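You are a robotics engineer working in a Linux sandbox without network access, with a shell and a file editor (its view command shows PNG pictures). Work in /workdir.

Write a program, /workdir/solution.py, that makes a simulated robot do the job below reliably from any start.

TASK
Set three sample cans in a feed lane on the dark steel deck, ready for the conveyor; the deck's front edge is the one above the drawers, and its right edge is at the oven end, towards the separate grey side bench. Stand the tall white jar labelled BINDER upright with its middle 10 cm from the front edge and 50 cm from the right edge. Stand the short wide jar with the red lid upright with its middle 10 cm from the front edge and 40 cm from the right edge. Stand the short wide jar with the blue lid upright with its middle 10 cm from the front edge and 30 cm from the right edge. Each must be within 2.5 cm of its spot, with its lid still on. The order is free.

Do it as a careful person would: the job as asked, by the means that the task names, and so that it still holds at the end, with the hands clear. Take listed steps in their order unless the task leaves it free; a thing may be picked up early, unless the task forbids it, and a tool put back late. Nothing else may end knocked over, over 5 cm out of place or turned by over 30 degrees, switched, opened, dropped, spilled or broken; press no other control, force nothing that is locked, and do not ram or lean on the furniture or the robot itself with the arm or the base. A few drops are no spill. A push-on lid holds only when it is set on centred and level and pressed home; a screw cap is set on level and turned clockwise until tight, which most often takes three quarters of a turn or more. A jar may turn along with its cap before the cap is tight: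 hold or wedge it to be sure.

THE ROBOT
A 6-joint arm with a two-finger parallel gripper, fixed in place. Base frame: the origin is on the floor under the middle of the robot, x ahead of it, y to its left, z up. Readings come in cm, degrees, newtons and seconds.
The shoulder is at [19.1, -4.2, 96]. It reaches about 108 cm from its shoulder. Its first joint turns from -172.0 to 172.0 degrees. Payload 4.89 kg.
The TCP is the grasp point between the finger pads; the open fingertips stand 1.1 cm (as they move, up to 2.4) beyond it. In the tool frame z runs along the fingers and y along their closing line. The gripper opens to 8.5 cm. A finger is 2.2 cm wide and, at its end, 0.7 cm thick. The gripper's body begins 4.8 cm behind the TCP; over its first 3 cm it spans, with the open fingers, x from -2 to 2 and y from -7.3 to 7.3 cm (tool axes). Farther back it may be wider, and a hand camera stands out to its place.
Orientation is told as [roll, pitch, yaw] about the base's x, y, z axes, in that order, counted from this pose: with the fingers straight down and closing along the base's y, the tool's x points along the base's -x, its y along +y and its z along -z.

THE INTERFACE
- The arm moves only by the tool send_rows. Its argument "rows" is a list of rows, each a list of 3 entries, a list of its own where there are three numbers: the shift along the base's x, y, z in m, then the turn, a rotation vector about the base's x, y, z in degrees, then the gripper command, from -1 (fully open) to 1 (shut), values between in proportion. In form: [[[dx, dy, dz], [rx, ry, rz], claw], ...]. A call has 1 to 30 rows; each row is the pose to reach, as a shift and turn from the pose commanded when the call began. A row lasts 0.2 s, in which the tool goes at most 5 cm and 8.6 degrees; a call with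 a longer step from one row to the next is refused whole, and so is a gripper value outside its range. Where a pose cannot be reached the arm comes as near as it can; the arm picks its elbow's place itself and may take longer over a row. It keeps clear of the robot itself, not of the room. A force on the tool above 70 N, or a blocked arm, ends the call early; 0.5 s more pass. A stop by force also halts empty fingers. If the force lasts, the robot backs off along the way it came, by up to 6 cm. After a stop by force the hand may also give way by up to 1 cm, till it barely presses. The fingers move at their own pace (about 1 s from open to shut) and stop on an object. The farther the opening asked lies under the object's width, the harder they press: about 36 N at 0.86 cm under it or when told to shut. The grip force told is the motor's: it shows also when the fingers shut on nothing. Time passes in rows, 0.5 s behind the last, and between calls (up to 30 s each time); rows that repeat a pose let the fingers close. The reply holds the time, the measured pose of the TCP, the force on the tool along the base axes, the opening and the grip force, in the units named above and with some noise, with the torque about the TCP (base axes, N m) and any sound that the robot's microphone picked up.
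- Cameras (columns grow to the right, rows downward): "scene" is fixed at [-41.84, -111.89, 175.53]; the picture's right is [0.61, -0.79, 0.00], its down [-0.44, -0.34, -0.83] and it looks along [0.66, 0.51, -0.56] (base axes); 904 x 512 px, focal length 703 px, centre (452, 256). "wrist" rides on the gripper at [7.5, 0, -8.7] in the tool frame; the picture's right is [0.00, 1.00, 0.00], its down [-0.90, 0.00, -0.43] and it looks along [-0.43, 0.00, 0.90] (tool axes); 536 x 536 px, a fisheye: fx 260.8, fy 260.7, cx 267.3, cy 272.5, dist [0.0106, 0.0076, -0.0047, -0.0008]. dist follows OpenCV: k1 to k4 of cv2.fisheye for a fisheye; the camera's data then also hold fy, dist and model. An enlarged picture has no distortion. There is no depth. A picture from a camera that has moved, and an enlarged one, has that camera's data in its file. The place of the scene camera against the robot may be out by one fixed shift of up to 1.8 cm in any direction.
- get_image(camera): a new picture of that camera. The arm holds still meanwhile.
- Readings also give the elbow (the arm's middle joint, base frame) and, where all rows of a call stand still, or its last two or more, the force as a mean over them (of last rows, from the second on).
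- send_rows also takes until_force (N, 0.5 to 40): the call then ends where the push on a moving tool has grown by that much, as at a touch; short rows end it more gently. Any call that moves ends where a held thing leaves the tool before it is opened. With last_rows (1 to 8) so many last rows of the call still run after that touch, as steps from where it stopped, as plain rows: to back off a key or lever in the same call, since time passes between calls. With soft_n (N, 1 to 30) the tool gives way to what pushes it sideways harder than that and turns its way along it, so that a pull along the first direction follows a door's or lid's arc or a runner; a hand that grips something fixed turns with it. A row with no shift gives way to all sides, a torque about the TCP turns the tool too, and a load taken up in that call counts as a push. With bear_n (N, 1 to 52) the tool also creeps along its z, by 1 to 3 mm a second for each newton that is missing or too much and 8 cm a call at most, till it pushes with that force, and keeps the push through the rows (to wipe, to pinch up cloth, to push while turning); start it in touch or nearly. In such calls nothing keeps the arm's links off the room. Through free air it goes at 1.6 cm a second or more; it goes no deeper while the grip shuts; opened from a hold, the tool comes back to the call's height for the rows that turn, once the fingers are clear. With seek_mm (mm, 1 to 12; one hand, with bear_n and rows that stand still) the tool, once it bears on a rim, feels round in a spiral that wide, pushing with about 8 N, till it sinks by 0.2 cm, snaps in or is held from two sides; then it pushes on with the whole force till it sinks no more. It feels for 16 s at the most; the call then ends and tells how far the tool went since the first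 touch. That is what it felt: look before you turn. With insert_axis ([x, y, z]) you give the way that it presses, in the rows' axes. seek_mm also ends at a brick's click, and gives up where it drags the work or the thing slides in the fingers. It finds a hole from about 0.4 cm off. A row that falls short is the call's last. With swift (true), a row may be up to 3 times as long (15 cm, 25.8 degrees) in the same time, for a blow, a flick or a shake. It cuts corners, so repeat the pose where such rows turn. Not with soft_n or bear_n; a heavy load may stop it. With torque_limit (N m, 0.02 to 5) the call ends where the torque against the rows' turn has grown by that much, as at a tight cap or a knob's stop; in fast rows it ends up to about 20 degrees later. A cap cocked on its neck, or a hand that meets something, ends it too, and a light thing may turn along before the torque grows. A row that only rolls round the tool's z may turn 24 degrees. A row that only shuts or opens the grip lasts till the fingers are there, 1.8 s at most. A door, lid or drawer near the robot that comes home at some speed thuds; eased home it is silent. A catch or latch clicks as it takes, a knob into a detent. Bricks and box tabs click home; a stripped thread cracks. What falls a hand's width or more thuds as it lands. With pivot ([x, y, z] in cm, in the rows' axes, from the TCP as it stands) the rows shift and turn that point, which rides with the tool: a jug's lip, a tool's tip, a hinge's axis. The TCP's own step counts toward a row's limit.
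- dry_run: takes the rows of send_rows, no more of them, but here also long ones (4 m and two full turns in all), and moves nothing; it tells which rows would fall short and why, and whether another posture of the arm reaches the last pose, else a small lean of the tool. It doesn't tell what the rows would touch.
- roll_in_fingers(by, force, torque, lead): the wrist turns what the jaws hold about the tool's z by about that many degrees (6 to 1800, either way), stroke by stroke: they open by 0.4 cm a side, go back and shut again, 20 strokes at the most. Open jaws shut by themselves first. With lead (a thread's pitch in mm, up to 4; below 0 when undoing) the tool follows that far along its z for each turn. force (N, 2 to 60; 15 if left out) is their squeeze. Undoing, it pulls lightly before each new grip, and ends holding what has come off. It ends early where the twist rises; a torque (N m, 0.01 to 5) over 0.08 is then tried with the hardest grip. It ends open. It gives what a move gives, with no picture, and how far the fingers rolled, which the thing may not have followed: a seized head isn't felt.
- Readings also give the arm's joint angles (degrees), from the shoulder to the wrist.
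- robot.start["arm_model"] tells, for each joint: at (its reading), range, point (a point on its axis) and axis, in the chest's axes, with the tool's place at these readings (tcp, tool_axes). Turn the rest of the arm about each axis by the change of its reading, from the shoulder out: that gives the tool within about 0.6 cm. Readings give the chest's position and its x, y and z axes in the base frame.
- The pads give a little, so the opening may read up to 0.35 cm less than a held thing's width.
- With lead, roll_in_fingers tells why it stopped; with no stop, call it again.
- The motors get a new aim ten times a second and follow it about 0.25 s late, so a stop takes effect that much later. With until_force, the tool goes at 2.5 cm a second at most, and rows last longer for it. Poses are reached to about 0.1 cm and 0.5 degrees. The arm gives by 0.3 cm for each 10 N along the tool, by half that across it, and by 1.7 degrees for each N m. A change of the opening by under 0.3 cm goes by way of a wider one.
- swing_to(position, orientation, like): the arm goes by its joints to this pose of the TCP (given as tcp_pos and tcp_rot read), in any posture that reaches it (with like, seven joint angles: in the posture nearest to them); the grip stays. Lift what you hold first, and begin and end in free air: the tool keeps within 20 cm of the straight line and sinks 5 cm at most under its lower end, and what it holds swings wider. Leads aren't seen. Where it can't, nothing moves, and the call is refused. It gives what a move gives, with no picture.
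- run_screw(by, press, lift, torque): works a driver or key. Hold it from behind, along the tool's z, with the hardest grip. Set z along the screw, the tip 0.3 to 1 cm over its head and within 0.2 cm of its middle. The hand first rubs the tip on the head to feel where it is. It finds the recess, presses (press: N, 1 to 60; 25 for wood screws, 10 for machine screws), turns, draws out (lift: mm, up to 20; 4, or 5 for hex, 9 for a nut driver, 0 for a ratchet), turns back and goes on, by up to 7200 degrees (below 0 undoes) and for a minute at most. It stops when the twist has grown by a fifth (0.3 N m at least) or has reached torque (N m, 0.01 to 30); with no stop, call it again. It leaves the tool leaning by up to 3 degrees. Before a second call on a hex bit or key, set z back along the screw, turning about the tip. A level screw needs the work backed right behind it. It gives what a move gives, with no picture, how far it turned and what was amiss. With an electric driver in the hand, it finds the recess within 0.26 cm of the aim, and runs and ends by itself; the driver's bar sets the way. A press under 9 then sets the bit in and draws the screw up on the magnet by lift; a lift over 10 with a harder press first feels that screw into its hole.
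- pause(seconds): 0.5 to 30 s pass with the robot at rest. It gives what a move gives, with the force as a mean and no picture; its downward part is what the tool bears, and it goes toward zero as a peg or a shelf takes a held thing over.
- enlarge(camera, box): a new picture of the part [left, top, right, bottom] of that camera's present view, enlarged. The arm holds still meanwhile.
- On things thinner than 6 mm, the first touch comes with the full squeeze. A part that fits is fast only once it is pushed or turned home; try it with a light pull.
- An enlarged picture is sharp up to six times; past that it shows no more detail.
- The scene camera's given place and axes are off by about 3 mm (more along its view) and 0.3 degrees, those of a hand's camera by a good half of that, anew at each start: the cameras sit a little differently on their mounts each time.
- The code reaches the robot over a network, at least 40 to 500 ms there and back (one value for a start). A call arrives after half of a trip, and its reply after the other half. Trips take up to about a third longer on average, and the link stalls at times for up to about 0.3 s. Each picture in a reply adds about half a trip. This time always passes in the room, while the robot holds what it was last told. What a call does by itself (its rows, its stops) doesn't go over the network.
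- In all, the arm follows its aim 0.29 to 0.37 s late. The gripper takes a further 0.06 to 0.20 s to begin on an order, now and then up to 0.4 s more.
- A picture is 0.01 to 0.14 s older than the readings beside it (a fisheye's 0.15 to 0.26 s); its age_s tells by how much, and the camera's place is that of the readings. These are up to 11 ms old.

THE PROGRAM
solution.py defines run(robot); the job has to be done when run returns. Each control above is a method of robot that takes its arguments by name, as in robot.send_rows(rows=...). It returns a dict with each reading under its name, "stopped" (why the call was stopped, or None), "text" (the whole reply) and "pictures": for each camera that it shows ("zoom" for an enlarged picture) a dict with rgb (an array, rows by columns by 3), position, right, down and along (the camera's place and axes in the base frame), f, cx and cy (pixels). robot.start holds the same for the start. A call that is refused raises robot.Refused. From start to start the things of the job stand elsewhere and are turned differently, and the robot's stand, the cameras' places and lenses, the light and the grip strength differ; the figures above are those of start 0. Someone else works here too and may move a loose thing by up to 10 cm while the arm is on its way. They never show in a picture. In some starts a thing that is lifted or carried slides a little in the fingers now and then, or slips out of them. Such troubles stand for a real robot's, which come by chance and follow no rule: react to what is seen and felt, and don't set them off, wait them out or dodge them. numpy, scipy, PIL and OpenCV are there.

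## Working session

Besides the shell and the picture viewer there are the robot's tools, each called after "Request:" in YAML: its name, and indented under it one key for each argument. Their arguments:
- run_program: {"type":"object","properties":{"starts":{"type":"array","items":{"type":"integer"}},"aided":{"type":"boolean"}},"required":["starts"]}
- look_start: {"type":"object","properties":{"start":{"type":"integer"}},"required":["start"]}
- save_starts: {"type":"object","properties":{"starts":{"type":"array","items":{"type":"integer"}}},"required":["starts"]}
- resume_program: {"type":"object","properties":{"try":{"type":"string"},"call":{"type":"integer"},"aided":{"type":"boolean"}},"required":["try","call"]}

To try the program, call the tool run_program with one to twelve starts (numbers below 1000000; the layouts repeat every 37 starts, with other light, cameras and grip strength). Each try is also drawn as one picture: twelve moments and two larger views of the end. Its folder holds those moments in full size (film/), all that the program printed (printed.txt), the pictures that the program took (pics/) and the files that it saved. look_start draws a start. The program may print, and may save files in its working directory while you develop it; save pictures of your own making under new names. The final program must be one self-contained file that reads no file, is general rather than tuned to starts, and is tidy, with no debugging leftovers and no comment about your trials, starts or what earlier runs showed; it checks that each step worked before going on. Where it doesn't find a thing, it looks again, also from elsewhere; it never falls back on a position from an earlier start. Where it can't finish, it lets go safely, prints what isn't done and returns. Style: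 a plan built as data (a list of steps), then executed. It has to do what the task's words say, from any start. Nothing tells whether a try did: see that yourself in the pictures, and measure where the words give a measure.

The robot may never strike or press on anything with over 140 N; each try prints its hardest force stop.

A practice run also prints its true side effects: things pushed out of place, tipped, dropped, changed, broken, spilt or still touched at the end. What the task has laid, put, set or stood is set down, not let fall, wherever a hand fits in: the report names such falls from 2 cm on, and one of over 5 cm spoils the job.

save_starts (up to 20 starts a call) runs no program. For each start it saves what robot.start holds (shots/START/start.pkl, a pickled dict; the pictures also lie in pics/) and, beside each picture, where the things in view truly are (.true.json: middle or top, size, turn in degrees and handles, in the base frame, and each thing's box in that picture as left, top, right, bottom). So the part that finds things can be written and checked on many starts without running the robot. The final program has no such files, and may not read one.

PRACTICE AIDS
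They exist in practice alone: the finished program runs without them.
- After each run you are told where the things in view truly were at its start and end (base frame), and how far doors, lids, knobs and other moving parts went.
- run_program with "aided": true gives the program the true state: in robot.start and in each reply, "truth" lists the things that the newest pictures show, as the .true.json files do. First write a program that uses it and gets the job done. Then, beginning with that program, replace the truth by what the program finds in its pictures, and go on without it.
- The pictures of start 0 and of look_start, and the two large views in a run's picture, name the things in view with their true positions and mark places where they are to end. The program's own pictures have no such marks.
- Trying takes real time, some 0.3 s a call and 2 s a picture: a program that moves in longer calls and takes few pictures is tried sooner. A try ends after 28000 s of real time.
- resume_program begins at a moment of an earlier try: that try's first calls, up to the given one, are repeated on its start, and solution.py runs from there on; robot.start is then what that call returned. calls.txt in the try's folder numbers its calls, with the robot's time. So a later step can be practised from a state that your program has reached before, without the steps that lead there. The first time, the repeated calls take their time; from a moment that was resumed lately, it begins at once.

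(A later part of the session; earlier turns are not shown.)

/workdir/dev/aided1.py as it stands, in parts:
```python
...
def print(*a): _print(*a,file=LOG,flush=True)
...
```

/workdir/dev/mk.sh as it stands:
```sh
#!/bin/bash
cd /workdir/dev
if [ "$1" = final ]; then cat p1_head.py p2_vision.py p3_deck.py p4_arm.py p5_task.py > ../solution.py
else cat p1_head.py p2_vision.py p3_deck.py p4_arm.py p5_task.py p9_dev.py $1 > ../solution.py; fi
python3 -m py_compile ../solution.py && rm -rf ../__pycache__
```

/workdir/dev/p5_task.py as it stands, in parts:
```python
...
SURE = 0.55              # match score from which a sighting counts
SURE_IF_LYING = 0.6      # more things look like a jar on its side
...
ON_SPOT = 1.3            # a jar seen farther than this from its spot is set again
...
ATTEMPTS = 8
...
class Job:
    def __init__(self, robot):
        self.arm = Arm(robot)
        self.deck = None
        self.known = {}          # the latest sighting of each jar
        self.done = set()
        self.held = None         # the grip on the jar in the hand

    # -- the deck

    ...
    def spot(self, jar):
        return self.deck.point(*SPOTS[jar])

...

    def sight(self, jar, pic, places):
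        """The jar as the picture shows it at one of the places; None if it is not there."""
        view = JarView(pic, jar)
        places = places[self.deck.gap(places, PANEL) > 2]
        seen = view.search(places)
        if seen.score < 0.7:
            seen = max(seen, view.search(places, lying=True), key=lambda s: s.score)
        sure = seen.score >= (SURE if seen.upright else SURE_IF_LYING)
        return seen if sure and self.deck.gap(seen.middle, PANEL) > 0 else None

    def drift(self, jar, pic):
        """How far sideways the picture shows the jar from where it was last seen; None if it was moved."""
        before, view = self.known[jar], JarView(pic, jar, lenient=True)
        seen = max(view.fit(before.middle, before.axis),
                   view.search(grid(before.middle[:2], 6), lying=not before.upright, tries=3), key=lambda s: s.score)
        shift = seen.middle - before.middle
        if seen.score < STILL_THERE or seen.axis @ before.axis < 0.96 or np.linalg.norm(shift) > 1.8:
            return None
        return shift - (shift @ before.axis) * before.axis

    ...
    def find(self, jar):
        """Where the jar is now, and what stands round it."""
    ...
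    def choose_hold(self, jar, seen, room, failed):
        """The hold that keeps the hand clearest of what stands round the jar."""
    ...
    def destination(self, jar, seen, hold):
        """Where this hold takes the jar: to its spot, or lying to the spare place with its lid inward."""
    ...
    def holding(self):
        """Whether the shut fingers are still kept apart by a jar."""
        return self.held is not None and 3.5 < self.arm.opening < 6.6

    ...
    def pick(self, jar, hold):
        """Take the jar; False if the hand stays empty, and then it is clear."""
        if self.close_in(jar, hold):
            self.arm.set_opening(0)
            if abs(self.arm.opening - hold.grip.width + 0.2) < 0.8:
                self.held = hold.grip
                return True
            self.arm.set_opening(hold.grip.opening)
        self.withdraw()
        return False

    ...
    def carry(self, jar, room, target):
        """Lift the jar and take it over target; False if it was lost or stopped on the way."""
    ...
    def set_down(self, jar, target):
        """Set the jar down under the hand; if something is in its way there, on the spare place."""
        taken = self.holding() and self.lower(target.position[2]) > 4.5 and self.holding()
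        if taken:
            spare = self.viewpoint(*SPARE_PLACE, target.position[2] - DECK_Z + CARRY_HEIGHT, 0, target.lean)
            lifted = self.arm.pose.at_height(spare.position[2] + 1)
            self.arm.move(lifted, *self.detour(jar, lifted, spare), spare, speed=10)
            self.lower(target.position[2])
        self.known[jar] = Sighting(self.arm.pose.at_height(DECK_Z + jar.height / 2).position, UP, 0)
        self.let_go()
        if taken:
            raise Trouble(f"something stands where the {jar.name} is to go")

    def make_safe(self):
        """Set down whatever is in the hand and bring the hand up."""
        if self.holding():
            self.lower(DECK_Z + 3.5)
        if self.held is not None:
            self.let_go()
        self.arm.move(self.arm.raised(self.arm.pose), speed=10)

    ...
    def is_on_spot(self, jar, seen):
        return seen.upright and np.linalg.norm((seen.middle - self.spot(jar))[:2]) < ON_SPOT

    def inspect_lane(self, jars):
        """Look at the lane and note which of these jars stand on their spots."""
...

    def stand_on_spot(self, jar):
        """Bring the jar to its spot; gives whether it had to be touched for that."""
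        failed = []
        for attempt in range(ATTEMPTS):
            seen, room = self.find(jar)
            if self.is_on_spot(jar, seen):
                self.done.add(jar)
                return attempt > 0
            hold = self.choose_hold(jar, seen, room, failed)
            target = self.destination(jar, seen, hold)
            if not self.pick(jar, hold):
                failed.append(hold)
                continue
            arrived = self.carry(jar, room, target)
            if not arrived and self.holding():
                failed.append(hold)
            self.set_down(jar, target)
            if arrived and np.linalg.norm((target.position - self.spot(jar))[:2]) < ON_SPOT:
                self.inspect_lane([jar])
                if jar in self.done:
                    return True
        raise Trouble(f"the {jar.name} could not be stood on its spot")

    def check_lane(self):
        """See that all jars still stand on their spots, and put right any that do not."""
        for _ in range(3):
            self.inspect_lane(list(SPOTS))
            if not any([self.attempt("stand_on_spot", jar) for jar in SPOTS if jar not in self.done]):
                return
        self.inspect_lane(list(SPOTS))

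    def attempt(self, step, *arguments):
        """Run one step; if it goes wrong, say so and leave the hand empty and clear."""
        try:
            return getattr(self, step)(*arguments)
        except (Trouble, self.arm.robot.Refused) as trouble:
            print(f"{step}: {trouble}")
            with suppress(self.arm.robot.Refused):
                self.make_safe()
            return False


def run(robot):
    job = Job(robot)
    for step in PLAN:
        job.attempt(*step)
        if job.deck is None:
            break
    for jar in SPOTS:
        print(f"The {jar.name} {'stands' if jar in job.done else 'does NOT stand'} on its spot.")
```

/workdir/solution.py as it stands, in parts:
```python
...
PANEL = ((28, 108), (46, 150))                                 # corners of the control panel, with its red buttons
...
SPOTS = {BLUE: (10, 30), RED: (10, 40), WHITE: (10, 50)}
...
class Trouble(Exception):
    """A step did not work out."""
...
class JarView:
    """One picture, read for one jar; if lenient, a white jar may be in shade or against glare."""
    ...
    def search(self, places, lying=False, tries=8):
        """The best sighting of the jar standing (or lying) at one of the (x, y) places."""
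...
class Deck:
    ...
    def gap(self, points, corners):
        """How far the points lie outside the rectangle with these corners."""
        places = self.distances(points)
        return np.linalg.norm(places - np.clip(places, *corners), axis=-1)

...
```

```bash
cd /workdir/dev; python3 - <<'E'
s=open('p5_task.py').read()
a=s.index("    def sight(self"); b=s.index("    def drift(self")
s=s[:a]+'''    def sight(self, jar, pic, places):
        """The jar as the picture shows it at one of the places, standing or else lying; None if it is not there."""
        view = JarView(pic, jar)
        places = places[self.deck.gap(places, PANEL) > 2]
        for lying, least in ((False, SURE), (True, SURE_IF_LYING)):
            seen = view.search(places, lying)
            if seen.score >= least and self.deck.gap(seen.middle, PANEL) > 0:
                return seen
        return None

'''+s[b:]
s=s.replace('''        self.held = None         # the grip on the jar in the hand
''','''        self.held = None         # the grip on the jar in the hand
        self.reached_in = False  # whether the hand has been among the jars since the lane was checked
''')
s=s.replace('''        """Take the jar; False if the hand stays empty, and then it is clear."""
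''','''        """Take the jar; False if the hand stays empty, and then it is clear."""
        self.reached_in = True
''')
s=s.replace('''        """Set the jar down under the hand; if something is in its way there, on the spare place."""
''','''        """Set the jar down, if it is still held: under the hand, or on the spare place if that is taken."""
''')
a=s.index("    def stand_on_spot(self"); b=s.index("def run(robot)")
s=s[:a]+'''    def stand_on_spot(self, jar):
        """Bring the jar to its spot, starting over whenever it is moved, missed or lost on the way."""
        failed = []
        for _ in range(ATTEMPTS):
            seen, room = self.find(jar)
            if self.is_on_spot(jar, seen):
                self.done.add(jar)
                return
            hold = self.choose_hold(jar, seen, room, failed)
            target = self.destination(jar, seen, hold)
            if not self.pick(jar, hold):
                failed.append(hold)
                continue
            arrived = self.carry(jar, room, target)
            if not arrived and self.holding():
                failed.append(hold)
            self.set_down(jar, target)
            if arrived and np.linalg.norm((target.position - self.spot(jar))[:2]) < ON_SPOT:
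                self.inspect_lane([jar])
                if jar in self.done:
                    return
        raise Trouble(f"the {jar.name} could not be stood on its spot")

    def check_lane(self):
        """See that all jars still stand on their spots, and put right any that do not."""
        for _ in range(3):
            self.inspect_lane(list(SPOTS))
            self.reached_in = False
            for jar in SPOTS:
                if jar not in self.done:
                    self.attempt("stand_on_spot", jar)
            if not self.reached_in:
                return
        self.inspect_lane(list(SPOTS))

    def attempt(self, step, *arguments):
        """Run one step; if it goes wrong, say so and leave the hand empty and clear."""
        try:
            getattr(self, step)(*arguments)
        except (Trouble, self.arm.robot.Refused) as trouble:
            print(f"{step}: {trouble}")
            with suppress(self.arm.robot.Refused):
                self.make_safe()


'''+s[b:]
open('p5_task.py','w').write(s)
E
./mk.sh final; awk 'length>120{print FILENAME": "FNR}' ../solution.py; python3 -m pyflakes ../solution.py 2>&1 | head; wc -l ../solution.py; grep -n "^class\|^def\|^# ---" ../solution.py; sed -n '/^class Job/,/def viewpoint(/p' ../solution.py | head -20; sed -n '/def holding/,/def is_on_spot/p' ../solution.py
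```

```text
python3.13: No module named pyflakes
919 ../solution.py
26:class Grip:
35:class Jar:
64:class Trouble(Exception):
68:# ---------------------------------------------------------------- geometry
70:def unit(v):
74:def level(azimuth):
80:def azimuth_of(v):
84:def nearest_turn(angle, to):
89:def across(v):
95:def project(pic, points):
110:def sample(image, pic, points):
119:def climb(score, start, steps, rounds=4):
134:# ---------------------------------------------------------------- finding the jars
137:class Sighting:
147:class JarView:
261:def grid(centre, half, step=1.0):
268:# ---------------------------------------------------------------- finding the deck
271:class Deck:
298:def first_edge(pic, start, outward, width, reach, blur):
315:def straight_run(points, least):
326:def front_edge_points(pic):
334:def right_edge_point(pic, start, inward, reach):
346:# ---------------------------------------------------------------- the arm
354:class Pose:
378:class Arm:
491:# ---------------------------------------------------------------- room for the hand
493:def swept_points(pose, opening):
502:class Surroundings:
544:# ---------------------------------------------------------------- the job
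558:class Hold:
564:class Job:
912:def run(robot):
class Job:
    def __init__(self, robot):
        self.arm = Arm(robot)
        self.deck = None
        self.known = {}          # the latest sighting of each jar
        self.done = set()
        self.held = None         # the grip on the jar in the hand
        self.reached_in = False  # whether the hand has been among the jars since the lane was checked

    # -- the deck

    def measure_deck(self):
        """Find the front edge, then the right edge; each must agree between two viewpoints."""
        front = self.find_front_edge()
        right = []
        for inside, y, z, azimuth, lean in ((10, -62, 32, -88, 20), (8, -80, 40, -88, 25), (14, -72, 44, -95, 25),
                                            (4, -78, 34, -80, 25), (12, -84, 28, -90, 25)):
            self.arm.travel(Pose(np.array([front[:, 0].mean() + inside, y, DECK_Z + z]), azimuth, lean))
            pic = self.arm.picture()
            run = straight_run([*front, *front_edge_points(pic)], len(front) + 3)
    def holding(self):
        """Whether the shut fingers are still kept apart by a jar."""
        return self.held is not None and 3.5 < self.arm.opening < 6.6

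    def close_in(self, jar, hold):
        """Bring the open fingers round the jar, looking again on the way; False if that fails."""
        self.arm.travel(hold.pose.backed(STANDOFF))
        self.arm.set_opening(hold.grip.opening)
        for stages in ((6.0,), (5.5, 0.0)):
            drift = self.drift(jar, self.arm.picture())
            if drift is None or not self.arm.move(*map(hold.pose.shifted(drift).backed, stages), speed=2.5, touch=6):
                return False
        return True

    def withdraw(self):
        """Back the open hand off along its fingers."""
        here = self.arm.pose
        if here.position[2] < TRAVEL_Z - 4:
            self.arm.move(here.backed(STANDOFF), speed=10)

    def pick(self, jar, hold):
        """Take the jar; False if the hand stays empty, and then it is clear."""
        self.reached_in = True
        if self.close_in(jar, hold):
            self.arm.set_opening(0)
            if abs(self.arm.opening - hold.grip.width + 0.2) < 0.8:
                self.held = hold.grip
                return True
            self.arm.set_opening(hold.grip.opening)
        self.withdraw()
        return False

    def detour(self, jar, start, end):
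        """Poses that take a carried jar behind the tall one, if that stands between start and end."""
        if jar is WHITE or WHITE not in self.known:
            return []
        tall = self.known[WHITE].middle
        gaps = np.linalg.norm((np.linspace(start.position, end.position) - tall)[:, :2], axis=1)
        if gaps.min() > min(9, gaps[0], gaps[-1]) - 0.5:
            return []
        ahead = np.sign((end.position - start.position) @ self.deck.leftward) * self.deck.leftward
        return [Pose(tall + 11 * self.deck.inward + side * ahead, pose.azimuth, pose.lean).at_height(end.position[2])
                for pose, side in ((start, -9), (end, 9))]

    def carry(self, jar, room, target):
        """Lift the jar and take it over target; False if it was lost or stopped on the way."""
        lifted = self.arm.pose.shifted(CARRY_HEIGHT * UP)
        top = max(lifted.position[2], target.position[2] + CARRY_HEIGHT)
        way, over = [], target.at_height(top)
        from_front = self.deck.distances(lifted.position)[0]
        if from_front > 22:
            shifts = room.ways_out(azimuth_of(-self.deck.inward), jar.radius)
            way = [next(filter(self.fits, (lifted.shifted(shift).at_height(top) for shift in shifts)), lifted)]
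            way += [self.viewpoint(*place, top - DECK_Z, 0, target.lean)
                    for place in PASSAGE if from_front > place[0] + 5]
        way += self.detour(jar, way[-1] if way else lifted, over)
        return (self.arm.move(lifted, speed=6) and self.holding()
                and self.arm.move(*way, over, speed=15) and self.holding())

    def lower(self, z):
        """Go down until something bears the jar; gives how far over z the hand is then."""
        self.arm.move(self.arm.pose.at_height(z - 2.5), speed=2, touch=4)
        return self.arm.position[2] - z

    def let_go(self):
        self.arm.set_opening(self.held.width + 2.2)
        self.held = None
        self.withdraw()

    def set_down(self, jar, target):
        """Set the jar down, if it is still held: under the hand, or on the spare place if that is taken."""
        taken = self.holding() and self.lower(target.position[2]) > 4.5 and self.holding()
        if taken:
            spare = self.viewpoint(*SPARE_PLACE, target.position[2] - DECK_Z + CARRY_HEIGHT, 0, target.lean)
            lifted = self.arm.pose.at_height(spare.position[2] + 1)
            self.arm.move(lifted, *self.detour(jar, lifted, spare), spare, speed=10)
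            self.lower(target.position[2])
        self.known[jar] = Sighting(self.arm.pose.at_height(DECK_Z + jar.height / 2).position, UP, 0)
        self.let_go()
        if taken:
            raise Trouble(f"something stands where the {jar.name} is to go")

    def make_safe(self):
        """Set down whatever is in the hand and bring the hand up."""
        if self.holding():
            self.lower(DECK_Z + 3.5)
        if self.held is not None:
            self.let_go()
        self.arm.move(self.arm.raised(self.arm.pose), speed=10)

    # -- the steps

    def is_on_spot(self, jar, seen):
```

```bash
cd /workdir/dev; cp ../solution.py final_v1.py
```

```text
(no output)
```

Request:
run_program:
  starts: [510000,510001,510002,510003,510004,510005,510006,510007,510008,510009,510010,510011]

```text
start 510000: the program ran to its end; ended at 148 s after 65 calls; force stops 0; side effects: none; picture: runs/024_start510000/film.png
truly, at the start (base frame, cm): binder jar middle [101.9, 21.4, 86.6], turned -96.0 degrees; front deck strip top [39.0, -25.0, 80.0], turned -90.0 degrees; iron ore jar middle [56.5, -21.8, 83.1], turned -90.0 degrees; limestone jar middle [56.5, -30.3, 83.1], turned -90.0 degrees
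truly, at the end (base frame, cm): binder jar middle [36.1, -57.5, 86.6], turned -171.0 degrees; front deck strip top [39.0, -25.0, 80.0], turned -90.0 degrees; iron ore jar middle [35.9, -67.5, 83.1], turned -137.0 degrees; limestone jar middle [36.0, -77.5, 83.1], turned -128.0 degrees; jar cap middle [36.1, -57.5, 92.6], turned -171.0 degrees; jar lid middle [35.9, -67.5, 85.9], turned -137.0 degrees; jar lid middle [36.0, -77.5, 85.9], turned -128.0 degrees; sponge middle [58.0, -47.8, 81.6]; sample spoon middle [60.0, -39.3, 80.7], turned 0.0 degrees; oven door middle [68.6, -72.1, 114.4], turned to 0.0 degrees (shut 0.0, open 110.0)
truly, parts that move: bench scale tare button slides from 0 (shut) to 2 (open) mm: -0 at the start, -0 to -0 on the way, -0 at the end; oven door turns from 0 (shut) to 110 (open) degrees: 0 at the start, 0 to 0 on the way, 0 at the end; oven temperature dial turns from 0 (shut) to 270 (open) degrees: 0 at the start, 0 to 0 on the way, 0 at the end; oven switch turns from 0 (shut) to 60 (open) degrees: 0 at the start, 0 to 0 on the way, 0 at the end; cup drawer slides from 0 (shut) to 400 (open) mm: 0 at the start, 0 to 0 on the way, 0 at the end; flux cupboard door turns from 0 (shut) to 110 (open) degrees: 0 at the start, 0 to 0 on the way, 0 at the end; emergency stop button slides from 0 (shut) to 8 (open) mm: 0 at the start, 0 to 0 on the way, 0 at the end; front mixer button slides from 0 (shut) to 4 (open) mm: -0 at the start, -0 to -0 on the way, -0 at the end
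The jar with the blue lid stands on its spot.
The jar with the red lid stands on its spot.
The BINDER jar stands on its spot.

start 510001: the program ran to its end; ended at 169 s after 65 calls; force stops 0; side effects: none; picture: runs/024_start510001/film.png
truly, at the start (base frame, cm): binder jar middle [110.6, 14.0, 86.6], turned 47.0 degrees; front deck strip top [34.0, -40.0, 80.0], turned -90.0 degrees; iron ore jar middle [51.5, -37.0, 83.1], turned -90.0 degrees; limestone jar middle [51.5, -45.5, 83.1], turned -90.0 degrees
truly, at the end (base frame, cm): binder jar middle [30.5, -73.2, 86.6], turned -35.0 degrees; front deck strip top [34.0, -40.0, 80.0], turned -90.0 degrees; iron ore jar middle [30.5, -83.2, 83.1], turned -124.0 degrees; limestone jar middle [30.3, -93.2, 83.1], turned -121.0 degrees; jar cap middle [30.5, -73.2, 92.6], turned -35.0 degrees; jar lid middle [30.5, -83.2, 85.9], turned -124.0 degrees; jar lid middle [30.3, -93.2, 85.9], turned -121.0 degrees; sponge middle [53.0, -63.0, 81.6]; oven door middle [63.6, -87.1, 114.4], turned to 0.0 degrees (shut 0.0, open 110.0); sample spoon middle [55.0, -54.5, 80.7], turned 0.0 degrees
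truly, parts that move: emergency stop button slides from 0 (shut) to 8 (open) mm: 0 at the start, 0 to 0 on the way, 0 at the end; oven door turns from 0 (shut) to 110 (open) degrees: 0 at the start, 0 to 0 on the way, 0 at the end; oven temperature dial turns from 0 (shut) to 270 (open) degrees: 0 at the start, 0 to 0 on the way, 0 at the end; oven switch turns from 0 (shut) to 60 (open) degrees: 0 at the start, 0 to 0 on the way, 0 at the end; bench scale tare button slides from 0 (shut) to 2 (open) mm: -0 at the start, -0 to -0 on the way, -0 at the end; cup drawer slides from 0 (shut) to 400 (open) mm: 0 at the start, 0 to 0 on the way, 0 at the end; grams dial turns from 0 (shut) to 100 (open) degrees: 0 at the start, 0 to 0 on the way, 0 at the end; main switch turns from 0 (shut) to 90 (open) degrees: 90 at the start, 90 to 90 on the way, 90 at the end
The jar with the blue lid stands on its spot.
The jar with the red lid stands on its spot.
The BINDER jar stands on its spot.

start 510002: the program ran to its end; ended at 141 s after 65 calls; force stops 0; side effects: none; picture: runs/024_start510002/film.png
truly, at the start (base frame, cm): binder jar middle [104.8, 11.3, 86.6], turned -157.0 degrees; front deck strip top [34.0, -30.0, 80.0], turned -90.0 degrees; iron ore jar middle [51.5, -26.4, 83.1], turned -90.0 degrees; limestone jar middle [51.5, -34.9, 83.1], turned -90.0 degrees; vial cap middle [50.1, -8.8, 86.5], turned -90.0 degrees; vial cap middle [50.1, -4.6, 86.5], turned -90.0 degrees; vial cap middle [50.1, -13.0, 86.5], turned -90.0 degrees; vial cap middle [50.1, -17.2, 86.5], turned -90.0 degrees; emergency stop button middle [61.0, 3.0, 87.4], slid to 0.0 (shut 0.0, open 0.8); rear mixer button middle [52.9, 2.6, 85.6], slid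 to -0.0 (shut 0.0, open 0.4); blank vial middle [54.3, -8.8, 83.5], turned -90.0 degrees; blank vial middle [54.3, -4.6, 83.5], turned -90.0 degrees; sample vial middle [50.1, -8.8, 83.5], turned -90.0 degrees; sample vial middle [50.1, -4.6, 83.5], turned -90.0 degrees; dosed sample vial middle [50.1, -13.0, 83.5], turned -90.0 degrees; small vial rack middle [52.2, -10.9, 82.1], turned -90.0 degrees
truly, at the end (base frame, cm): binder jar middle [30.6, -63.1, 86.6], turned 115.0 degrees; front deck strip top [34.0, -30.0, 80.0], turned -90.0 degrees; iron ore jar middle [30.5, -72.6, 83.1], turned -131.0 degrees; limestone jar middle [30.5, -82.7, 83.1], turned -126.0 degrees; jar cap middle [30.6, -63.1, 92.6], turned 115.0 degrees; jar lid middle [30.5, -72.6, 85.9], turned -131.0 degrees; jar lid middle [30.5, -82.7, 85.9], turned -126.0 degrees; sponge middle [53.0, -52.4, 81.6]; sample spoon middle [55.0, -43.9, 80.7], turned 0.0 degrees; oven door middle [63.6, -77.1, 114.4], turned to 0.0 degrees (shut 0.0, open 110.0)
truly, parts that move: emergency stop button slides from 0 (shut) to 8 (open) mm: 0 at the start, 0 to 0 on the way, 0 at the end; rear mixer button slides from 0 (shut) to 4 (open) mm: -0 at the start, -0 to -0 on the way, -0 at the end; bench scale tare button slides from 0 (shut) to 2 (open) mm: -0 at the start, -0 to -0 on the way, -0 at the end; oven door turns from 0 (shut) to 110 (open) degrees: 0 at the start, 0 to 0 on the way, 0 at the end; oven temperature dial turns from 0 (shut) to 270 (open) degrees: 0 at the start, 0 to 0 on the way, 0 at the end; oven switch turns from 0 (shut) to 60 (open) degrees: 0 at the start, 0 to 0 on the way, 0 at the end; cup drawer slides from 0 (shut) to 400 (open) mm: 0 at the start, 0 to 0 on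 the way, 0 at the end; flux cupboard door turns from 0 (shut) to 110 (open) degrees: 0 at the start, 0 to 0 on the way, 0 at the end
The jar with the blue lid stands on its spot.
The jar with the red lid stands on its spot.
The BINDER jar stands on its spot.

start 510003: the program ran to its end; ended at 170 s after 77 calls; force stops 0; side effects: none; picture: runs/024_start510003/film.png
truly, at the start (base frame, cm): binder jar middle [95.9, 3.8, 86.6], turned 173.0 degrees; front deck strip top [34.0, -25.0, 80.0], turned -90.0 degrees; iron ore jar middle [51.5, -20.5, 83.1], turned -90.0 degrees; limestone jar middle [51.5, -29.0, 83.1], turned -90.0 degrees
truly, at the end (base frame, cm): binder jar middle [31.0, -57.6, 86.6], turned 114.0 degrees; front deck strip top [34.0, -25.0, 80.0], turned -90.0 degrees; iron ore jar middle [30.8, -67.6, 83.1], turned -137.0 degrees; limestone jar middle [31.1, -77.6, 83.1], turned -130.0 degrees; jar cap middle [31.0, -57.6, 92.6], turned 114.0 degrees; jar lid middle [30.8, -67.6, 85.9], turned -137.0 degrees; jar lid middle [31.1, -77.6, 85.9], turned -130.0 degrees; sponge middle [53.0, -46.5, 81.6]; sample spoon middle [55.0, -38.0, 80.7], turned 0.0 degrees; oven door middle [63.6, -72.1, 114.4], turned to 0.0 degrees (shut 0.0, open 110.0)
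truly, parts that move: bench scale tare button slides from 0 (shut) to 2 (open) mm: -0 at the start, -0 to -0 on the way, -0 at the end; oven door turns from 0 (shut) to 110 (open) degrees: 0 at the start, 0 to 0 on the way, 0 at the end; oven temperature dial turns from 0 (shut) to 270 (open) degrees: 0 at the start, 0 to 0 on the way, 0 at the end; oven switch turns from 0 (shut) to 60 (open) degrees: 0 at the start, 0 to 0 on the way, 0 at the end; emergency stop button slides from 0 (shut) to 8 (open) mm: 0 at the start, 0 to 0 on the way, 0 at the end; front mixer button slides from 0 (shut) to 4 (open) mm: -0 at the start, -0 to -0 on the way, -0 at the end; dose button slides from 0 (shut) to 4 (open) mm: -0 at the start, -0 to -0 on the way, -0 at the end; grams dial turns from 0 (shut) to 100 (open) degrees: 0 at the start, 0 to 0 on the way, 0 at the end
The jar with the blue lid stands on its spot.
The jar with the red lid stands on its spot.
The BINDER jar stands on its spot.

start 510004: the program ran to its end; ended at 149 s after 65 calls; force stops 0; side effects: none; picture: runs/024_start510004/film.png
truly, at the start (base frame, cm): binder jar middle [93.1, 17.5, 86.6], turned 109.0 degrees; front deck strip top [34.0, -30.0, 80.0], turned -90.0 degrees; iron ore jar middle [51.5, -33.2, 83.1], turned -90.0 degrees; limestone jar middle [51.5, -41.7, 83.1], turned -90.0 degrees; jar lid middle [51.5, -33.2, 85.9], turned -90.0 degrees; vial cap middle [50.1, -24.0, 86.5], turned -90.0 degrees; jar lid middle [51.5, -41.7, 85.9], turned -90.0 degrees; vial cap middle [50.1, -19.8, 86.5], turned -90.0 degrees; rejected sample vial middle [50.1, -24.0, 83.5], turned -90.0 degrees; vial cap middle [50.1, -15.6, 86.5], turned -90.0 degrees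; dosed sample vial middle [50.1, -19.8, 83.5], turned -90.0 degrees; sample vial middle [50.1, -15.6, 83.5], turned -90.0 degrees; vial cap middle [50.1, -11.4, 86.5], turned -90.0 degrees; small vial rack middle [52.2, -17.7, 82.1], turned -90.0 degrees; blank vial middle [54.3, -15.6, 83.5], turned -90.0 degrees; sample vial middle [50.1, -11.4, 83.5], turned -90.0 degrees
truly, at the end (base frame, cm): binder jar middle [31.1, -62.6, 86.6], turned 40.0 degrees; front deck strip top [34.0, -30.0, 80.0], turned -90.0 degrees; iron ore jar middle [31.1, -72.4, 83.1], turned -125.0 degrees; limestone jar middle [31.0, -82.4, 83.1], turned -120.0 degrees; jar cap middle [31.1, -62.6, 92.6], turned 40.0 degrees; jar lid middle [31.1, -72.4, 85.9], turned -125.0 degrees; jar lid middle [31.0, -82.4, 85.9], turned -120.0 degrees; sponge middle [53.0, -59.2, 81.6]; sample spoon middle [55.0, -50.7, 80.7], turned 0.0 degrees; oven door middle [63.6, -77.1, 114.4], turned to 0.0 degrees (shut 0.0, open 110.0)
truly, parts that move: oven door turns from 0 (shut) to 110 (open) degrees: 0 at the start, 0 to 0 on the way, 0 at the end; oven temperature dial turns from 0 (shut) to 270 (open) degrees: 0 at the start, 0 to 0 on the way, 0 at the end; oven switch turns from 0 (shut) to 60 (open) degrees: 0 at the start, 0 to 0 on the way, 0 at the end; bench scale tare button slides from 0 (shut) to 2 (open) mm: -0 at the start, -0 to -0 on the way, -0 at the end; flux cupboard door turns from 0 (shut) to 110 (open) degrees: 0 at the start, 0 to 0 on the way, 0 at the end; cup drawer slides from 0 (shut) to 400 (open) mm: 0 at the start, 0 to 0 on the way, 0 at the end; emergency stop button slides from 0 (shut) to 8 (open) mm: 0 at the start, 0 to 0 on the way, 0 at the end; main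 switch turns from 0 (shut) to 90 (open) degrees: 90 at the start, 90 to 90 on the way, 90 at the end
The jar with the blue lid stands on its spot.
The jar with the red lid stands on its spot.
The BINDER jar stands on its spot.

start 510005: the program ran to its end; ended at 147 s after 65 calls; force stops 0; side effects: none; picture: runs/024_start510005/film.png
truly, at the start (base frame, cm): binder jar middle [101.5, 17.3, 86.6], turned -44.0 degrees; front deck strip top [34.0, -30.0, 80.0], turned -90.0 degrees; iron ore jar middle [51.5, -33.6, 83.1], turned -90.0 degrees; limestone jar middle [51.5, -42.1, 83.1], turned -90.0 degrees
truly, at the end (base frame, cm): binder jar middle [30.9, -63.1, 86.6], turned -122.0 degrees; front deck strip top [34.0, -30.0, 80.0], turned -90.0 degrees; iron ore jar middle [30.7, -72.8, 83.1], turned -125.0 degrees; limestone jar middle [30.8, -82.8, 83.1], turned -121.0 degrees; jar cap middle [30.9, -63.1, 92.6], turned -122.0 degrees; jar lid middle [30.7, -72.8, 85.9], turned -125.0 degrees; jar lid middle [30.8, -82.8, 85.9], turned -121.0 degrees; sponge middle [53.0, -59.6, 81.6]; sample spoon middle [55.0, -51.1, 80.7], turned 0.0 degrees; oven door middle [63.6, -77.1, 114.4], turned to 0.0 degrees (shut 0.0, open 110.0)
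truly, parts that move: oven door turns from 0 (shut) to 110 (open) degrees: 0 at the start, 0 to 0 on the way, 0 at the end; oven temperature dial turns from 0 (shut) to 270 (open) degrees: 0 at the start, 0 to 0 on the way, 0 at the end; oven switch turns from 0 (shut) to 60 (open) degrees: 0 at the start, 0 to 0 on the way, 0 at the end; bench scale tare button slides from 0 (shut) to 2 (open) mm: -0 at the start, -0 to -0 on the way, -0 at the end; cup drawer slides from 0 (shut) to 400 (open) mm: 0 at the start, 0 to 0 on the way, 0 at the end; flux cupboard door turns from 0 (shut) to 110 (open) degrees: 0 at the start, 0 to 0 on the way, 0 at the end; emergency stop button slides from 0 (shut) to 8 (open) mm: 0 at the start, 0 to 0 on the way, 0 at the end; grams dial turns from 0 (shut) to 100 (open) degrees: 0 at the start, 0 to 0 on the way, 0 at the end
The jar with the blue lid stands on its spot.
The jar with the red lid stands on its spot.
The BINDER jar stands on its spot.

start 510006: the program ran to its end; ended at 168 s after 65 calls; force stops 0; side effects: none; picture: runs/024_start510006/film.png
truly, at the start (base frame, cm): binder jar middle [107.8, 16.3, 86.6], turned 93.0 degrees; front deck strip top [39.0, -35.0, 80.0], turned -90.0 degrees; iron ore jar middle [56.5, -30.7, 83.1], turned -90.0 degrees; limestone jar middle [56.5, -39.2, 83.1], turned -90.0 degrees; jar lid middle [56.5, -39.2, 85.9], turned -90.0 degrees; jar lid middle [56.5, -30.7, 85.9], turned -90.0 degrees; sponge middle [58.0, -56.7, 81.6]; sample spoon middle [60.0, -48.2, 80.7], turned 0.0 degrees; vial cap middle [55.1, -21.5, 86.5], turned -90.0 degrees; rejected sample vial middle [55.1, -21.5, 83.5], turned -90.0 degrees; cup drawer middle [43.7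, -40.6, 66.2], slid to 0.0 (shut 0.0, open 40.0); vial cap middle [55.1, -17.3, 86.5], turned -90.0 degrees; porcelain crucible middle [69.0, -41.7, 82.0], turned -90.0 degrees; bench scale tare button middle [66.9, -32.2, 81.9], slid to -0.0 (shut 0.0, open 0.2); dosed sample vial middle [55.1, -17.3, 83.5], turned -90.0 degrees; vial cap middle [55.1, -13.1, 86.5], turned -90.0 degrees
truly, at the end (base frame, cm): binder jar middle [35.7, -67.9, 86.6], turned 17.0 degrees; front deck strip top [39.0, -35.0, 80.0], turned -90.0 degrees; iron ore jar middle [35.6, -77.8, 83.1], turned -128.0 degrees; limestone jar middle [35.6, -87.8, 83.1], turned -124.0 degrees; jar cap middle [35.7, -67.9, 92.6], turned 17.0 degrees; jar lid middle [35.6, -77.8, 85.9], turned -128.0 degrees; jar lid middle [35.6, -87.8, 85.9], turned -124.0 degrees; sponge middle [58.0, -56.7, 81.6]; oven door middle [68.6, -82.1, 114.4], turned to 0.0 degrees (shut 0.0, open 110.0); sample spoon middle [60.0, -48.2, 80.7], turned 0.0 degrees
truly, parts that move: cup drawer slides from 0 (shut) to 400 (open) mm: 0 at the start, 0 to 0 on the way, 0 at the end; bench scale tare button slides from 0 (shut) to 2 (open) mm: -0 at the start, -0 to -0 on the way, -0 at the end; oven door turns from 0 (shut) to 110 (open) degrees: 0 at the start, 0 to 0 on the way, 0 at the end; oven temperature dial turns from 0 (shut) to 270 (open) degrees: 0 at the start, 0 to 0 on the way, 0 at the end; oven switch turns from 0 (shut) to 60 (open) degrees: 0 at the start, 0 to 0 on the way, 0 at the end; flux cupboard door turns from 0 (shut) to 110 (open) degrees: 0 at the start, 0 to 0 on the way, 0 at the end; emergency stop button slides from 0 (shut) to 8 (open) mm: 0 at the start, 0 to 0 on the way, 0 at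 the end; rear mixer button slides from 0 (shut) to 4 (open) mm: -0 at the start, -0 to -0 on the way, -0 at the end
The jar with the blue lid stands on its spot.
The jar with the red lid stands on its spot.
The BINDER jar stands on its spot.

start 510007: the program ran to its end; ended at 162 s after 65 calls; force stops 0; side effects: none; picture: runs/024_start510007/film.png
truly, at the start (base frame, cm): binder jar middle [106.8, -2.3, 86.6], turned 35.0 degrees; front deck strip top [34.0, -25.0, 80.0], turned -90.0 degrees; iron ore jar middle [51.5, -20.5, 83.1], turned -90.0 degrees; limestone jar middle [51.5, -29.0, 83.1], turned -90.0 degrees; vial cap middle [50.1, -2.9, 86.5], turned -90.0 degrees; vial cap middle [50.1, 1.3, 86.5], turned -90.0 degrees; vial cap middle [50.1, -7.1, 86.5], turned -90.0 degrees; emergency stop button middle [61.0, 8.0, 87.4], slid to 0.0 (shut 0.0, open 0.8); rear mixer button middle [52.9, 7.6, 85.6], slid to -0.0 (shut 0.0, open 0.4); vial cap middle [50.1, -11.3, 86.5], turned -90.0 degrees; blank vial middle [54.3, -2.9, 83.5], turned -90.0 degrees; blank vial middle [54.3, 1.3, 83.5], turned -90.0 degrees; small vial rack middle [52.2, -5.0, 82.1], turned -90.0 degrees; front mixer button middle [52.9, 12.4, 85.6], slid to -0.0 (shut 0.0, open 0.4); rejected sample vial middle [50.1, -11.3, 83.5], turned -90.0 degrees; steel sample cup middle [65.0, -0.5, 82.0], turned -90.0 degrees
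truly, at the end (base frame, cm): binder jar middle [30.9, -58.6, 86.6], turned -67.0 degrees; front deck strip top [34.0, -25.0, 80.0], turned -90.0 degrees; iron ore jar middle [30.6, -67.6, 83.1], turned -137.0 degrees; limestone jar middle [30.4, -77.5, 83.1], turned -130.0 degrees; jar cap middle [30.9, -58.6, 92.6], turned -67.0 degrees; jar lid middle [30.6, -67.6, 85.9], turned -137.0 degrees; jar lid middle [30.4, -77.5, 85.9], turned -130.0 degrees; sponge middle [53.0, -46.5, 81.6]; oven door middle [63.6, -72.1, 114.4], turned to 0.0 degrees (shut 0.0, open 110.0); sample spoon middle [55.0, -38.0, 80.7], turned 0.0 degrees
truly, parts that move: emergency stop button slides from 0 (shut) to 8 (open) mm: 0 at the start, 0 to 0 on the way, 0 at the end; rear mixer button slides from 0 (shut) to 4 (open) mm: -0 at the start, -0 to -0 on the way, -0 at the end; front mixer button slides from 0 (shut) to 4 (open) mm: -0 at the start, -0 to -0 on the way, -0 at the end; bench scale tare button slides from 0 (shut) to 2 (open) mm: -0 at the start, -0 to -0 on the way, -0 at the end; oven door turns from 0 (shut) to 110 (open) degrees: 0 at the start, 0 to 0 on the way, 0 at the end; oven temperature dial turns from 0 (shut) to 270 (open) degrees: 0 at the start, 0 to 0 on the way, 0 at the end; oven switch turns from 0 (shut) to 60 (open) degrees: 0 at the start, 0 to 0 on the way, 0 at the end; cup drawer slides from 0 (shut) to 400 (open) mm: 0 at the start, 0 to 0 on the way, 0 at the end
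The jar with the blue lid stands on its spot.
The jar with the red lid stands on its spot.
The BINDER jar stands on its spot.

start 510008: the program ran to its end; ended at 147 s after 65 calls; force stops 0; side effects: none; picture: runs/024_start510008/film.png
truly, at the start (base frame, cm): binder jar middle [86.1, 16.1, 86.6], turned 119.0 degrees; front deck strip top [34.0, -25.0, 80.0], turned -90.0 degrees; iron ore jar middle [51.5, -21.0, 83.1], turned -90.0 degrees; limestone jar middle [51.5, -29.5, 83.1], turned -90.0 degrees; jar lid middle [51.5, -29.5, 85.9], turned -90.0 degrees; jar lid middle [51.5, -21.0, 85.9], turned -90.0 degrees; vial cap middle [50.1, -11.8, 86.5], turned -90.0 degrees; vial cap middle [50.1, -7.6, 86.5], turned -90.0 degrees; rejected sample vial middle [50.1, -11.8, 83.5], turned -90.0 degrees; sponge middle [53.0, -47.0, 81.6]; dosed sample vial middle [50.1, -7.6, 83.5], turned -90.0 degrees; sample spoon middle [55.0, -38.5, 80.7], turned 0.0 degrees; vial cap middle [50.1, -3.4, 86.5], turned -90.0 degrees; bench scale tare button middle [61.9, -22.5, 81.9], slid to -0.0 (shut 0.0, open 0.2)
truly, at the end (base frame, cm): binder jar middle [31.1, -57.4, 86.6], turned 92.0 degrees; front deck strip top [34.0, -25.0, 80.0], turned -90.0 degrees; iron ore jar middle [31.1, -67.5, 83.1], turned -135.0 degrees; limestone jar middle [31.1, -77.5, 83.1], turned -129.0 degrees; jar cap middle [31.1, -57.4, 92.6], turned 92.0 degrees; jar lid middle [31.1, -67.5, 85.9], turned -135.0 degrees; jar lid middle [31.1, -77.5, 85.9], turned -129.0 degrees; sponge middle [53.0, -47.0, 81.6]; oven door middle [63.6, -72.1, 114.4], turned to 0.0 degrees (shut 0.0, open 110.0); sample spoon middle [55.0, -38.5, 80.7], turned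 0.0 degrees
truly, parts that move: bench scale tare button slides from 0 (shut) to 2 (open) mm: -0 at the start, -0 to -0 on the way, -0 at the end; oven door turns from 0 (shut) to 110 (open) degrees: 0 at the start, 0 to 0 on the way, 0 at the end; oven temperature dial turns from 0 (shut) to 270 (open) degrees: 0 at the start, 0 to 0 on the way, 0 at the end; oven switch turns from 0 (shut) to 60 (open) degrees: 0 at the start, 0 to 0 on the way, 0 at the end; cup drawer slides from 0 (shut) to 400 (open) mm: 0 at the start, 0 to 0 on the way, 0 at the end; flux cupboard door turns from 0 (shut) to 110 (open) degrees: 0 at the start, 0 to 0 on the way, 0 at the end; emergency stop button slides from 0 (shut) to 8 (open) mm: 0 at the start, 0 to 0 on the way, 0 at the end; front mixer button slides from 0 (shut) to 4 (open) mm: -0 at the start, -0 to -0 on the way, -0 at the end
The jar with the blue lid stands on its spot.
The jar with the red lid stands on its spot.
The BINDER jar stands on its spot.

start 510009: the program ran to its end; ended at 150 s after 65 calls; force stops 0; side effects: none; picture: runs/024_start510009/film.png
truly, at the start (base frame, cm): binder jar middle [107.5, 30.9, 86.6], turned 84.0 degrees; front deck strip top [34.0, -30.0, 80.0], turned -90.0 degrees; iron ore jar middle [51.5, -25.6, 83.1], turned -90.0 degrees; limestone jar middle [51.5, -34.1, 83.1], turned -90.0 degrees; jar lid middle [51.5, -34.1, 85.9], turned -90.0 degrees; jar lid middle [51.5, -25.6, 85.9], turned -90.0 degrees; sponge middle [53.0, -51.6, 81.6]; vial cap middle [50.1, -16.4, 86.5], turned -90.0 degrees; sample spoon middle [55.0, -43.1, 80.7], turned 0.0 degrees; rejected sample vial middle [50.1, -16.4, 83.5], turned -90.0 degrees;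 vial cap middle [50.1, -12.2, 86.5], turned -90.0 degrees
truly, at the end (base frame, cm): binder jar middle [31.0, -62.2, 86.6], turned 0.0 degrees; front deck strip top [34.0, -30.0, 80.0], turned -90.0 degrees; iron ore jar middle [31.1, -72.6, 83.1], turned -132.0 degrees; limestone jar middle [31.1, -82.7, 83.1], turned -126.0 degrees; jar cap middle [31.0, -62.2, 92.6], turned 0.0 degrees; jar lid middle [31.1, -72.6, 85.9], turned -132.0 degrees; jar lid middle [31.1, -82.7, 85.9], turned -126.0 degrees; sponge middle [53.0, -51.6, 81.6]; oven door middle [63.6, -77.1, 114.4], turned to 0.0 degrees (shut 0.0, open 110.0); sample spoon middle [55.0, -43.1, 80.7], turned 0.0 degrees
truly, parts that move: bench scale tare button slides from 0 (shut) to 2 (open) mm: -0 at the start, -0 to -0 on the way, -0 at the end; oven door turns from 0 (shut) to 110 (open) degrees: 0 at the start, 0 to 0 on the way, 0 at the end; oven temperature dial turns from 0 (shut) to 270 (open) degrees: 0 at the start, 0 to 0 on the way, 0 at the end; oven switch turns from 0 (shut) to 60 (open) degrees: 0 at the start, 0 to 0 on the way, 0 at the end; cup drawer slides from 0 (shut) to 400 (open) mm: 0 at the start, 0 to 0 on the way, 0 at the end; flux cupboard door turns from 0 (shut) to 110 (open) degrees: 0 at the start, 0 to 0 on the way, 0 at the end; emergency stop button slides from 0 (shut) to 8 (open) mm: 0 at the start, 0 to 0 on the way, 0 at the end; dose button slides from 0 (shut) to 4 (open) mm: -0 at the start, -0 to -0 on the way, -0 at the end
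The jar with the blue lid stands on its spot.
The jar with the red lid stands on its spot.
The BINDER jar stands on its spot.

start 510010: the program ran to its end; ended at 154 s after 65 calls; force stops 0; side effects: none; picture: runs/024_start510010/film.png
truly, at the start (base frame, cm): binder jar middle [96.3, -4.5, 86.6], turned 141.0 degrees; front deck strip top [34.0, -25.0, 80.0], turned -90.0 degrees; iron ore jar middle [51.5, -28.4, 83.1], turned -90.0 degrees; limestone jar middle [51.5, -36.9, 83.1], turned -90.0 degrees; jar lid middle [51.5, -28.4, 85.9], turned -90.0 degrees; jar lid middle [51.5, -36.9, 85.9], turned -90.0 degrees; vial cap middle [50.1, -19.2, 86.5], turned -90.0 degrees; vial cap middle [50.1, -15.0, 86.5], turned -90.0 degrees; rejected sample vial middle [50.1, -19.2, 83.5], turned -90.0 degrees; bench scale tare button middle [61.9, -29.9, 81.9], slid to -0.0 (shut 0.0, open 0.2); vial cap middle [50.1, -10.8, 86.5], turned -90.0 degrees; dosed sample vial middle [50.1, -15.0, 83.5], turned -90.0 degrees; porcelain crucible middle [64.0, -39.4, 82.0], turned -90.0 degrees; sample spoon middle [55.0, -45.9, 80.7], turned 0.0 degrees; small vial rack middle [52.2, -12.9, 82.1], turned -90.0 degrees; vial cap middle [50.1, -6.6, 86.5], turned -90.0 degrees
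truly, at the end (base frame, cm): binder jar middle [31.0, -57.8, 86.6], turned 78.0 degrees; front deck strip top [34.0, -25.0, 80.0], turned -90.0 degrees; iron ore jar middle [31.1, -67.5, 83.1], turned -128.0 degrees; limestone jar middle [31.1, -77.6, 83.1], turned -123.0 degrees; jar cap middle [31.0, -57.8, 92.6], turned 78.0 degrees; jar lid middle [31.1, -67.5, 85.9], turned -128.0 degrees; jar lid middle [31.1, -77.6, 85.9], turned -123.0 degrees; sponge middle [53.0, -54.4, 81.6]; sample spoon middle [55.0, -45.9, 80.7], turned 0.0 degrees; oven door middle [63.6, -72.1, 114.4], turned to 0.0 degrees (shut 0.0, open 110.0)
truly, parts that move: bench scale tare button slides from 0 (shut) to 2 (open) mm: -0 at the start, -0 to -0 on the way, -0 at the end; oven door turns from 0 (shut) to 110 (open) degrees: 0 at the start, 0 to 0 on the way, 0 at the end; oven temperature dial turns from 0 (shut) to 270 (open) degrees: 0 at the start, 0 to 0 on the way, 0 at the end; oven switch turns from 0 (shut) to 60 (open) degrees: 0 at the start, 0 to 0 on the way, 0 at the end; flux cupboard door turns from 0 (shut) to 110 (open) degrees: 0 at the start, 0 to 0 on the way, 0 at the end; cup drawer slides from 0 (shut) to 400 (open) mm: 0 at the start, 0 to 0 on the way, 0 at the end; emergency stop button slides from 0 (shut) to 8 (open) mm: 0 at the start, 0 to 0 on the way, 0 at the end; front mixer button slides from 0 (shut) to 4 (open) mm: -0 at the start, -0 to -0 on the way, -0 at the end
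The jar with the blue lid stands on its spot.
The jar with the red lid stands on its spot.
The BINDER jar stands on its spot.

start 510011: the program ran to its end; ended at 141 s after 65 calls; force stops 0; side effects: none; picture: runs/024_start510011/film.png
truly, at the start (base frame, cm): binder jar middle [108.0, 26.0, 86.6], turned -32.0 degrees; front deck strip top [34.0, -40.0, 80.0], turned -90.0 degrees; iron ore jar middle [51.5, -35.8, 83.1], turned -90.0 degrees; limestone jar middle [51.5, -44.3, 83.1], turned -90.0 degrees; jar lid middle [51.5, -44.3, 85.9], turned -90.0 degrees; jar lid middle [51.5, -35.8, 85.9], turned -90.0 degrees; vial cap middle [50.1, -26.6, 86.5], turned -90.0 degrees; vial cap middle [50.1, -22.4, 86.5], turned -90.0 degrees; rejected sample vial middle [50.1, -26.6, 83.5], turned -90.0 degrees; vial cap middle [50.1, -18.2, 86.5], turned -90.0 degrees; dosed sample vial middle [50.1, -22.4, 83.5], turned -90.0 degrees; sample vial middle [50.1, -18.2, 83.5], turned -90.0 degrees; vial cap middle [50.1, -14.0, 86.5], turned -90.0 degrees; small vial rack middle [52.2, -20.3, 82.1], turned -90.0 degrees; sample spoon middle [55.0, -53.3, 80.7], turned 0.0 degrees; sponge middle [53.0, -61.8, 81.6]
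truly, at the end (base frame, cm): binder jar middle [31.1, -72.5, 86.6], turned -122.0 degrees; front deck strip top [34.0, -40.0, 80.0], turned -90.0 degrees; iron ore jar middle [31.1, -82.7, 83.1], turned -125.0 degrees; limestone jar middle [31.1, -92.7, 83.1], turned -121.0 degrees; jar cap middle [31.1, -72.5, 92.6], turned -122.0 degrees; jar lid middle [31.1, -82.7, 85.9], turned -125.0 degrees; jar lid middle [31.1, -92.7, 85.9], turned -121.0 degrees; sponge middle [53.0, -61.8, 81.6]; oven door middle [63.6, -87.1, 114.4], turned to 0.0 degrees (shut 0.0, open 110.0); sample spoon middle [55.0, -53.3, 80.7], turned 0.0 degrees
truly, parts that move: oven door turns from 0 (shut) to 110 (open) degrees: 0 at the start, 0 to 0 on the way, 0 at the end; oven temperature dial turns from 0 (shut) to 270 (open) degrees: 0 at the start, 0 to 0 on the way, 0 at the end; oven switch turns from 0 (shut) to 60 (open) degrees: 0 at the start, 0 to 0 on the way, 0 at the end; bench scale tare button slides from 0 (shut) to 2 (open) mm: -0 at the start, -0 to -0 on the way, -0 at the end; cup drawer slides from 0 (shut) to 400 (open) mm: 0 at the start, 0 to 0 on the way, 0 at the end; flux cupboard door turns from 0 (shut) to 110 (open) degrees: 0 at the start, 0 to 0 on the way, 0 at the end; emergency stop button slides from 0 (shut) to 8 (open) mm: 0 at the start, 0 to 0 on the way, 0 at the end; doser dial turns from 0 (shut) to 135 (open) degrees: 0 at the start, 0 to 0 on the way, 0 at the end
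The jar with the blue lid stands on its spot.
The jar with the red lid stands on its spot.
The BINDER jar stands on its spot.
```

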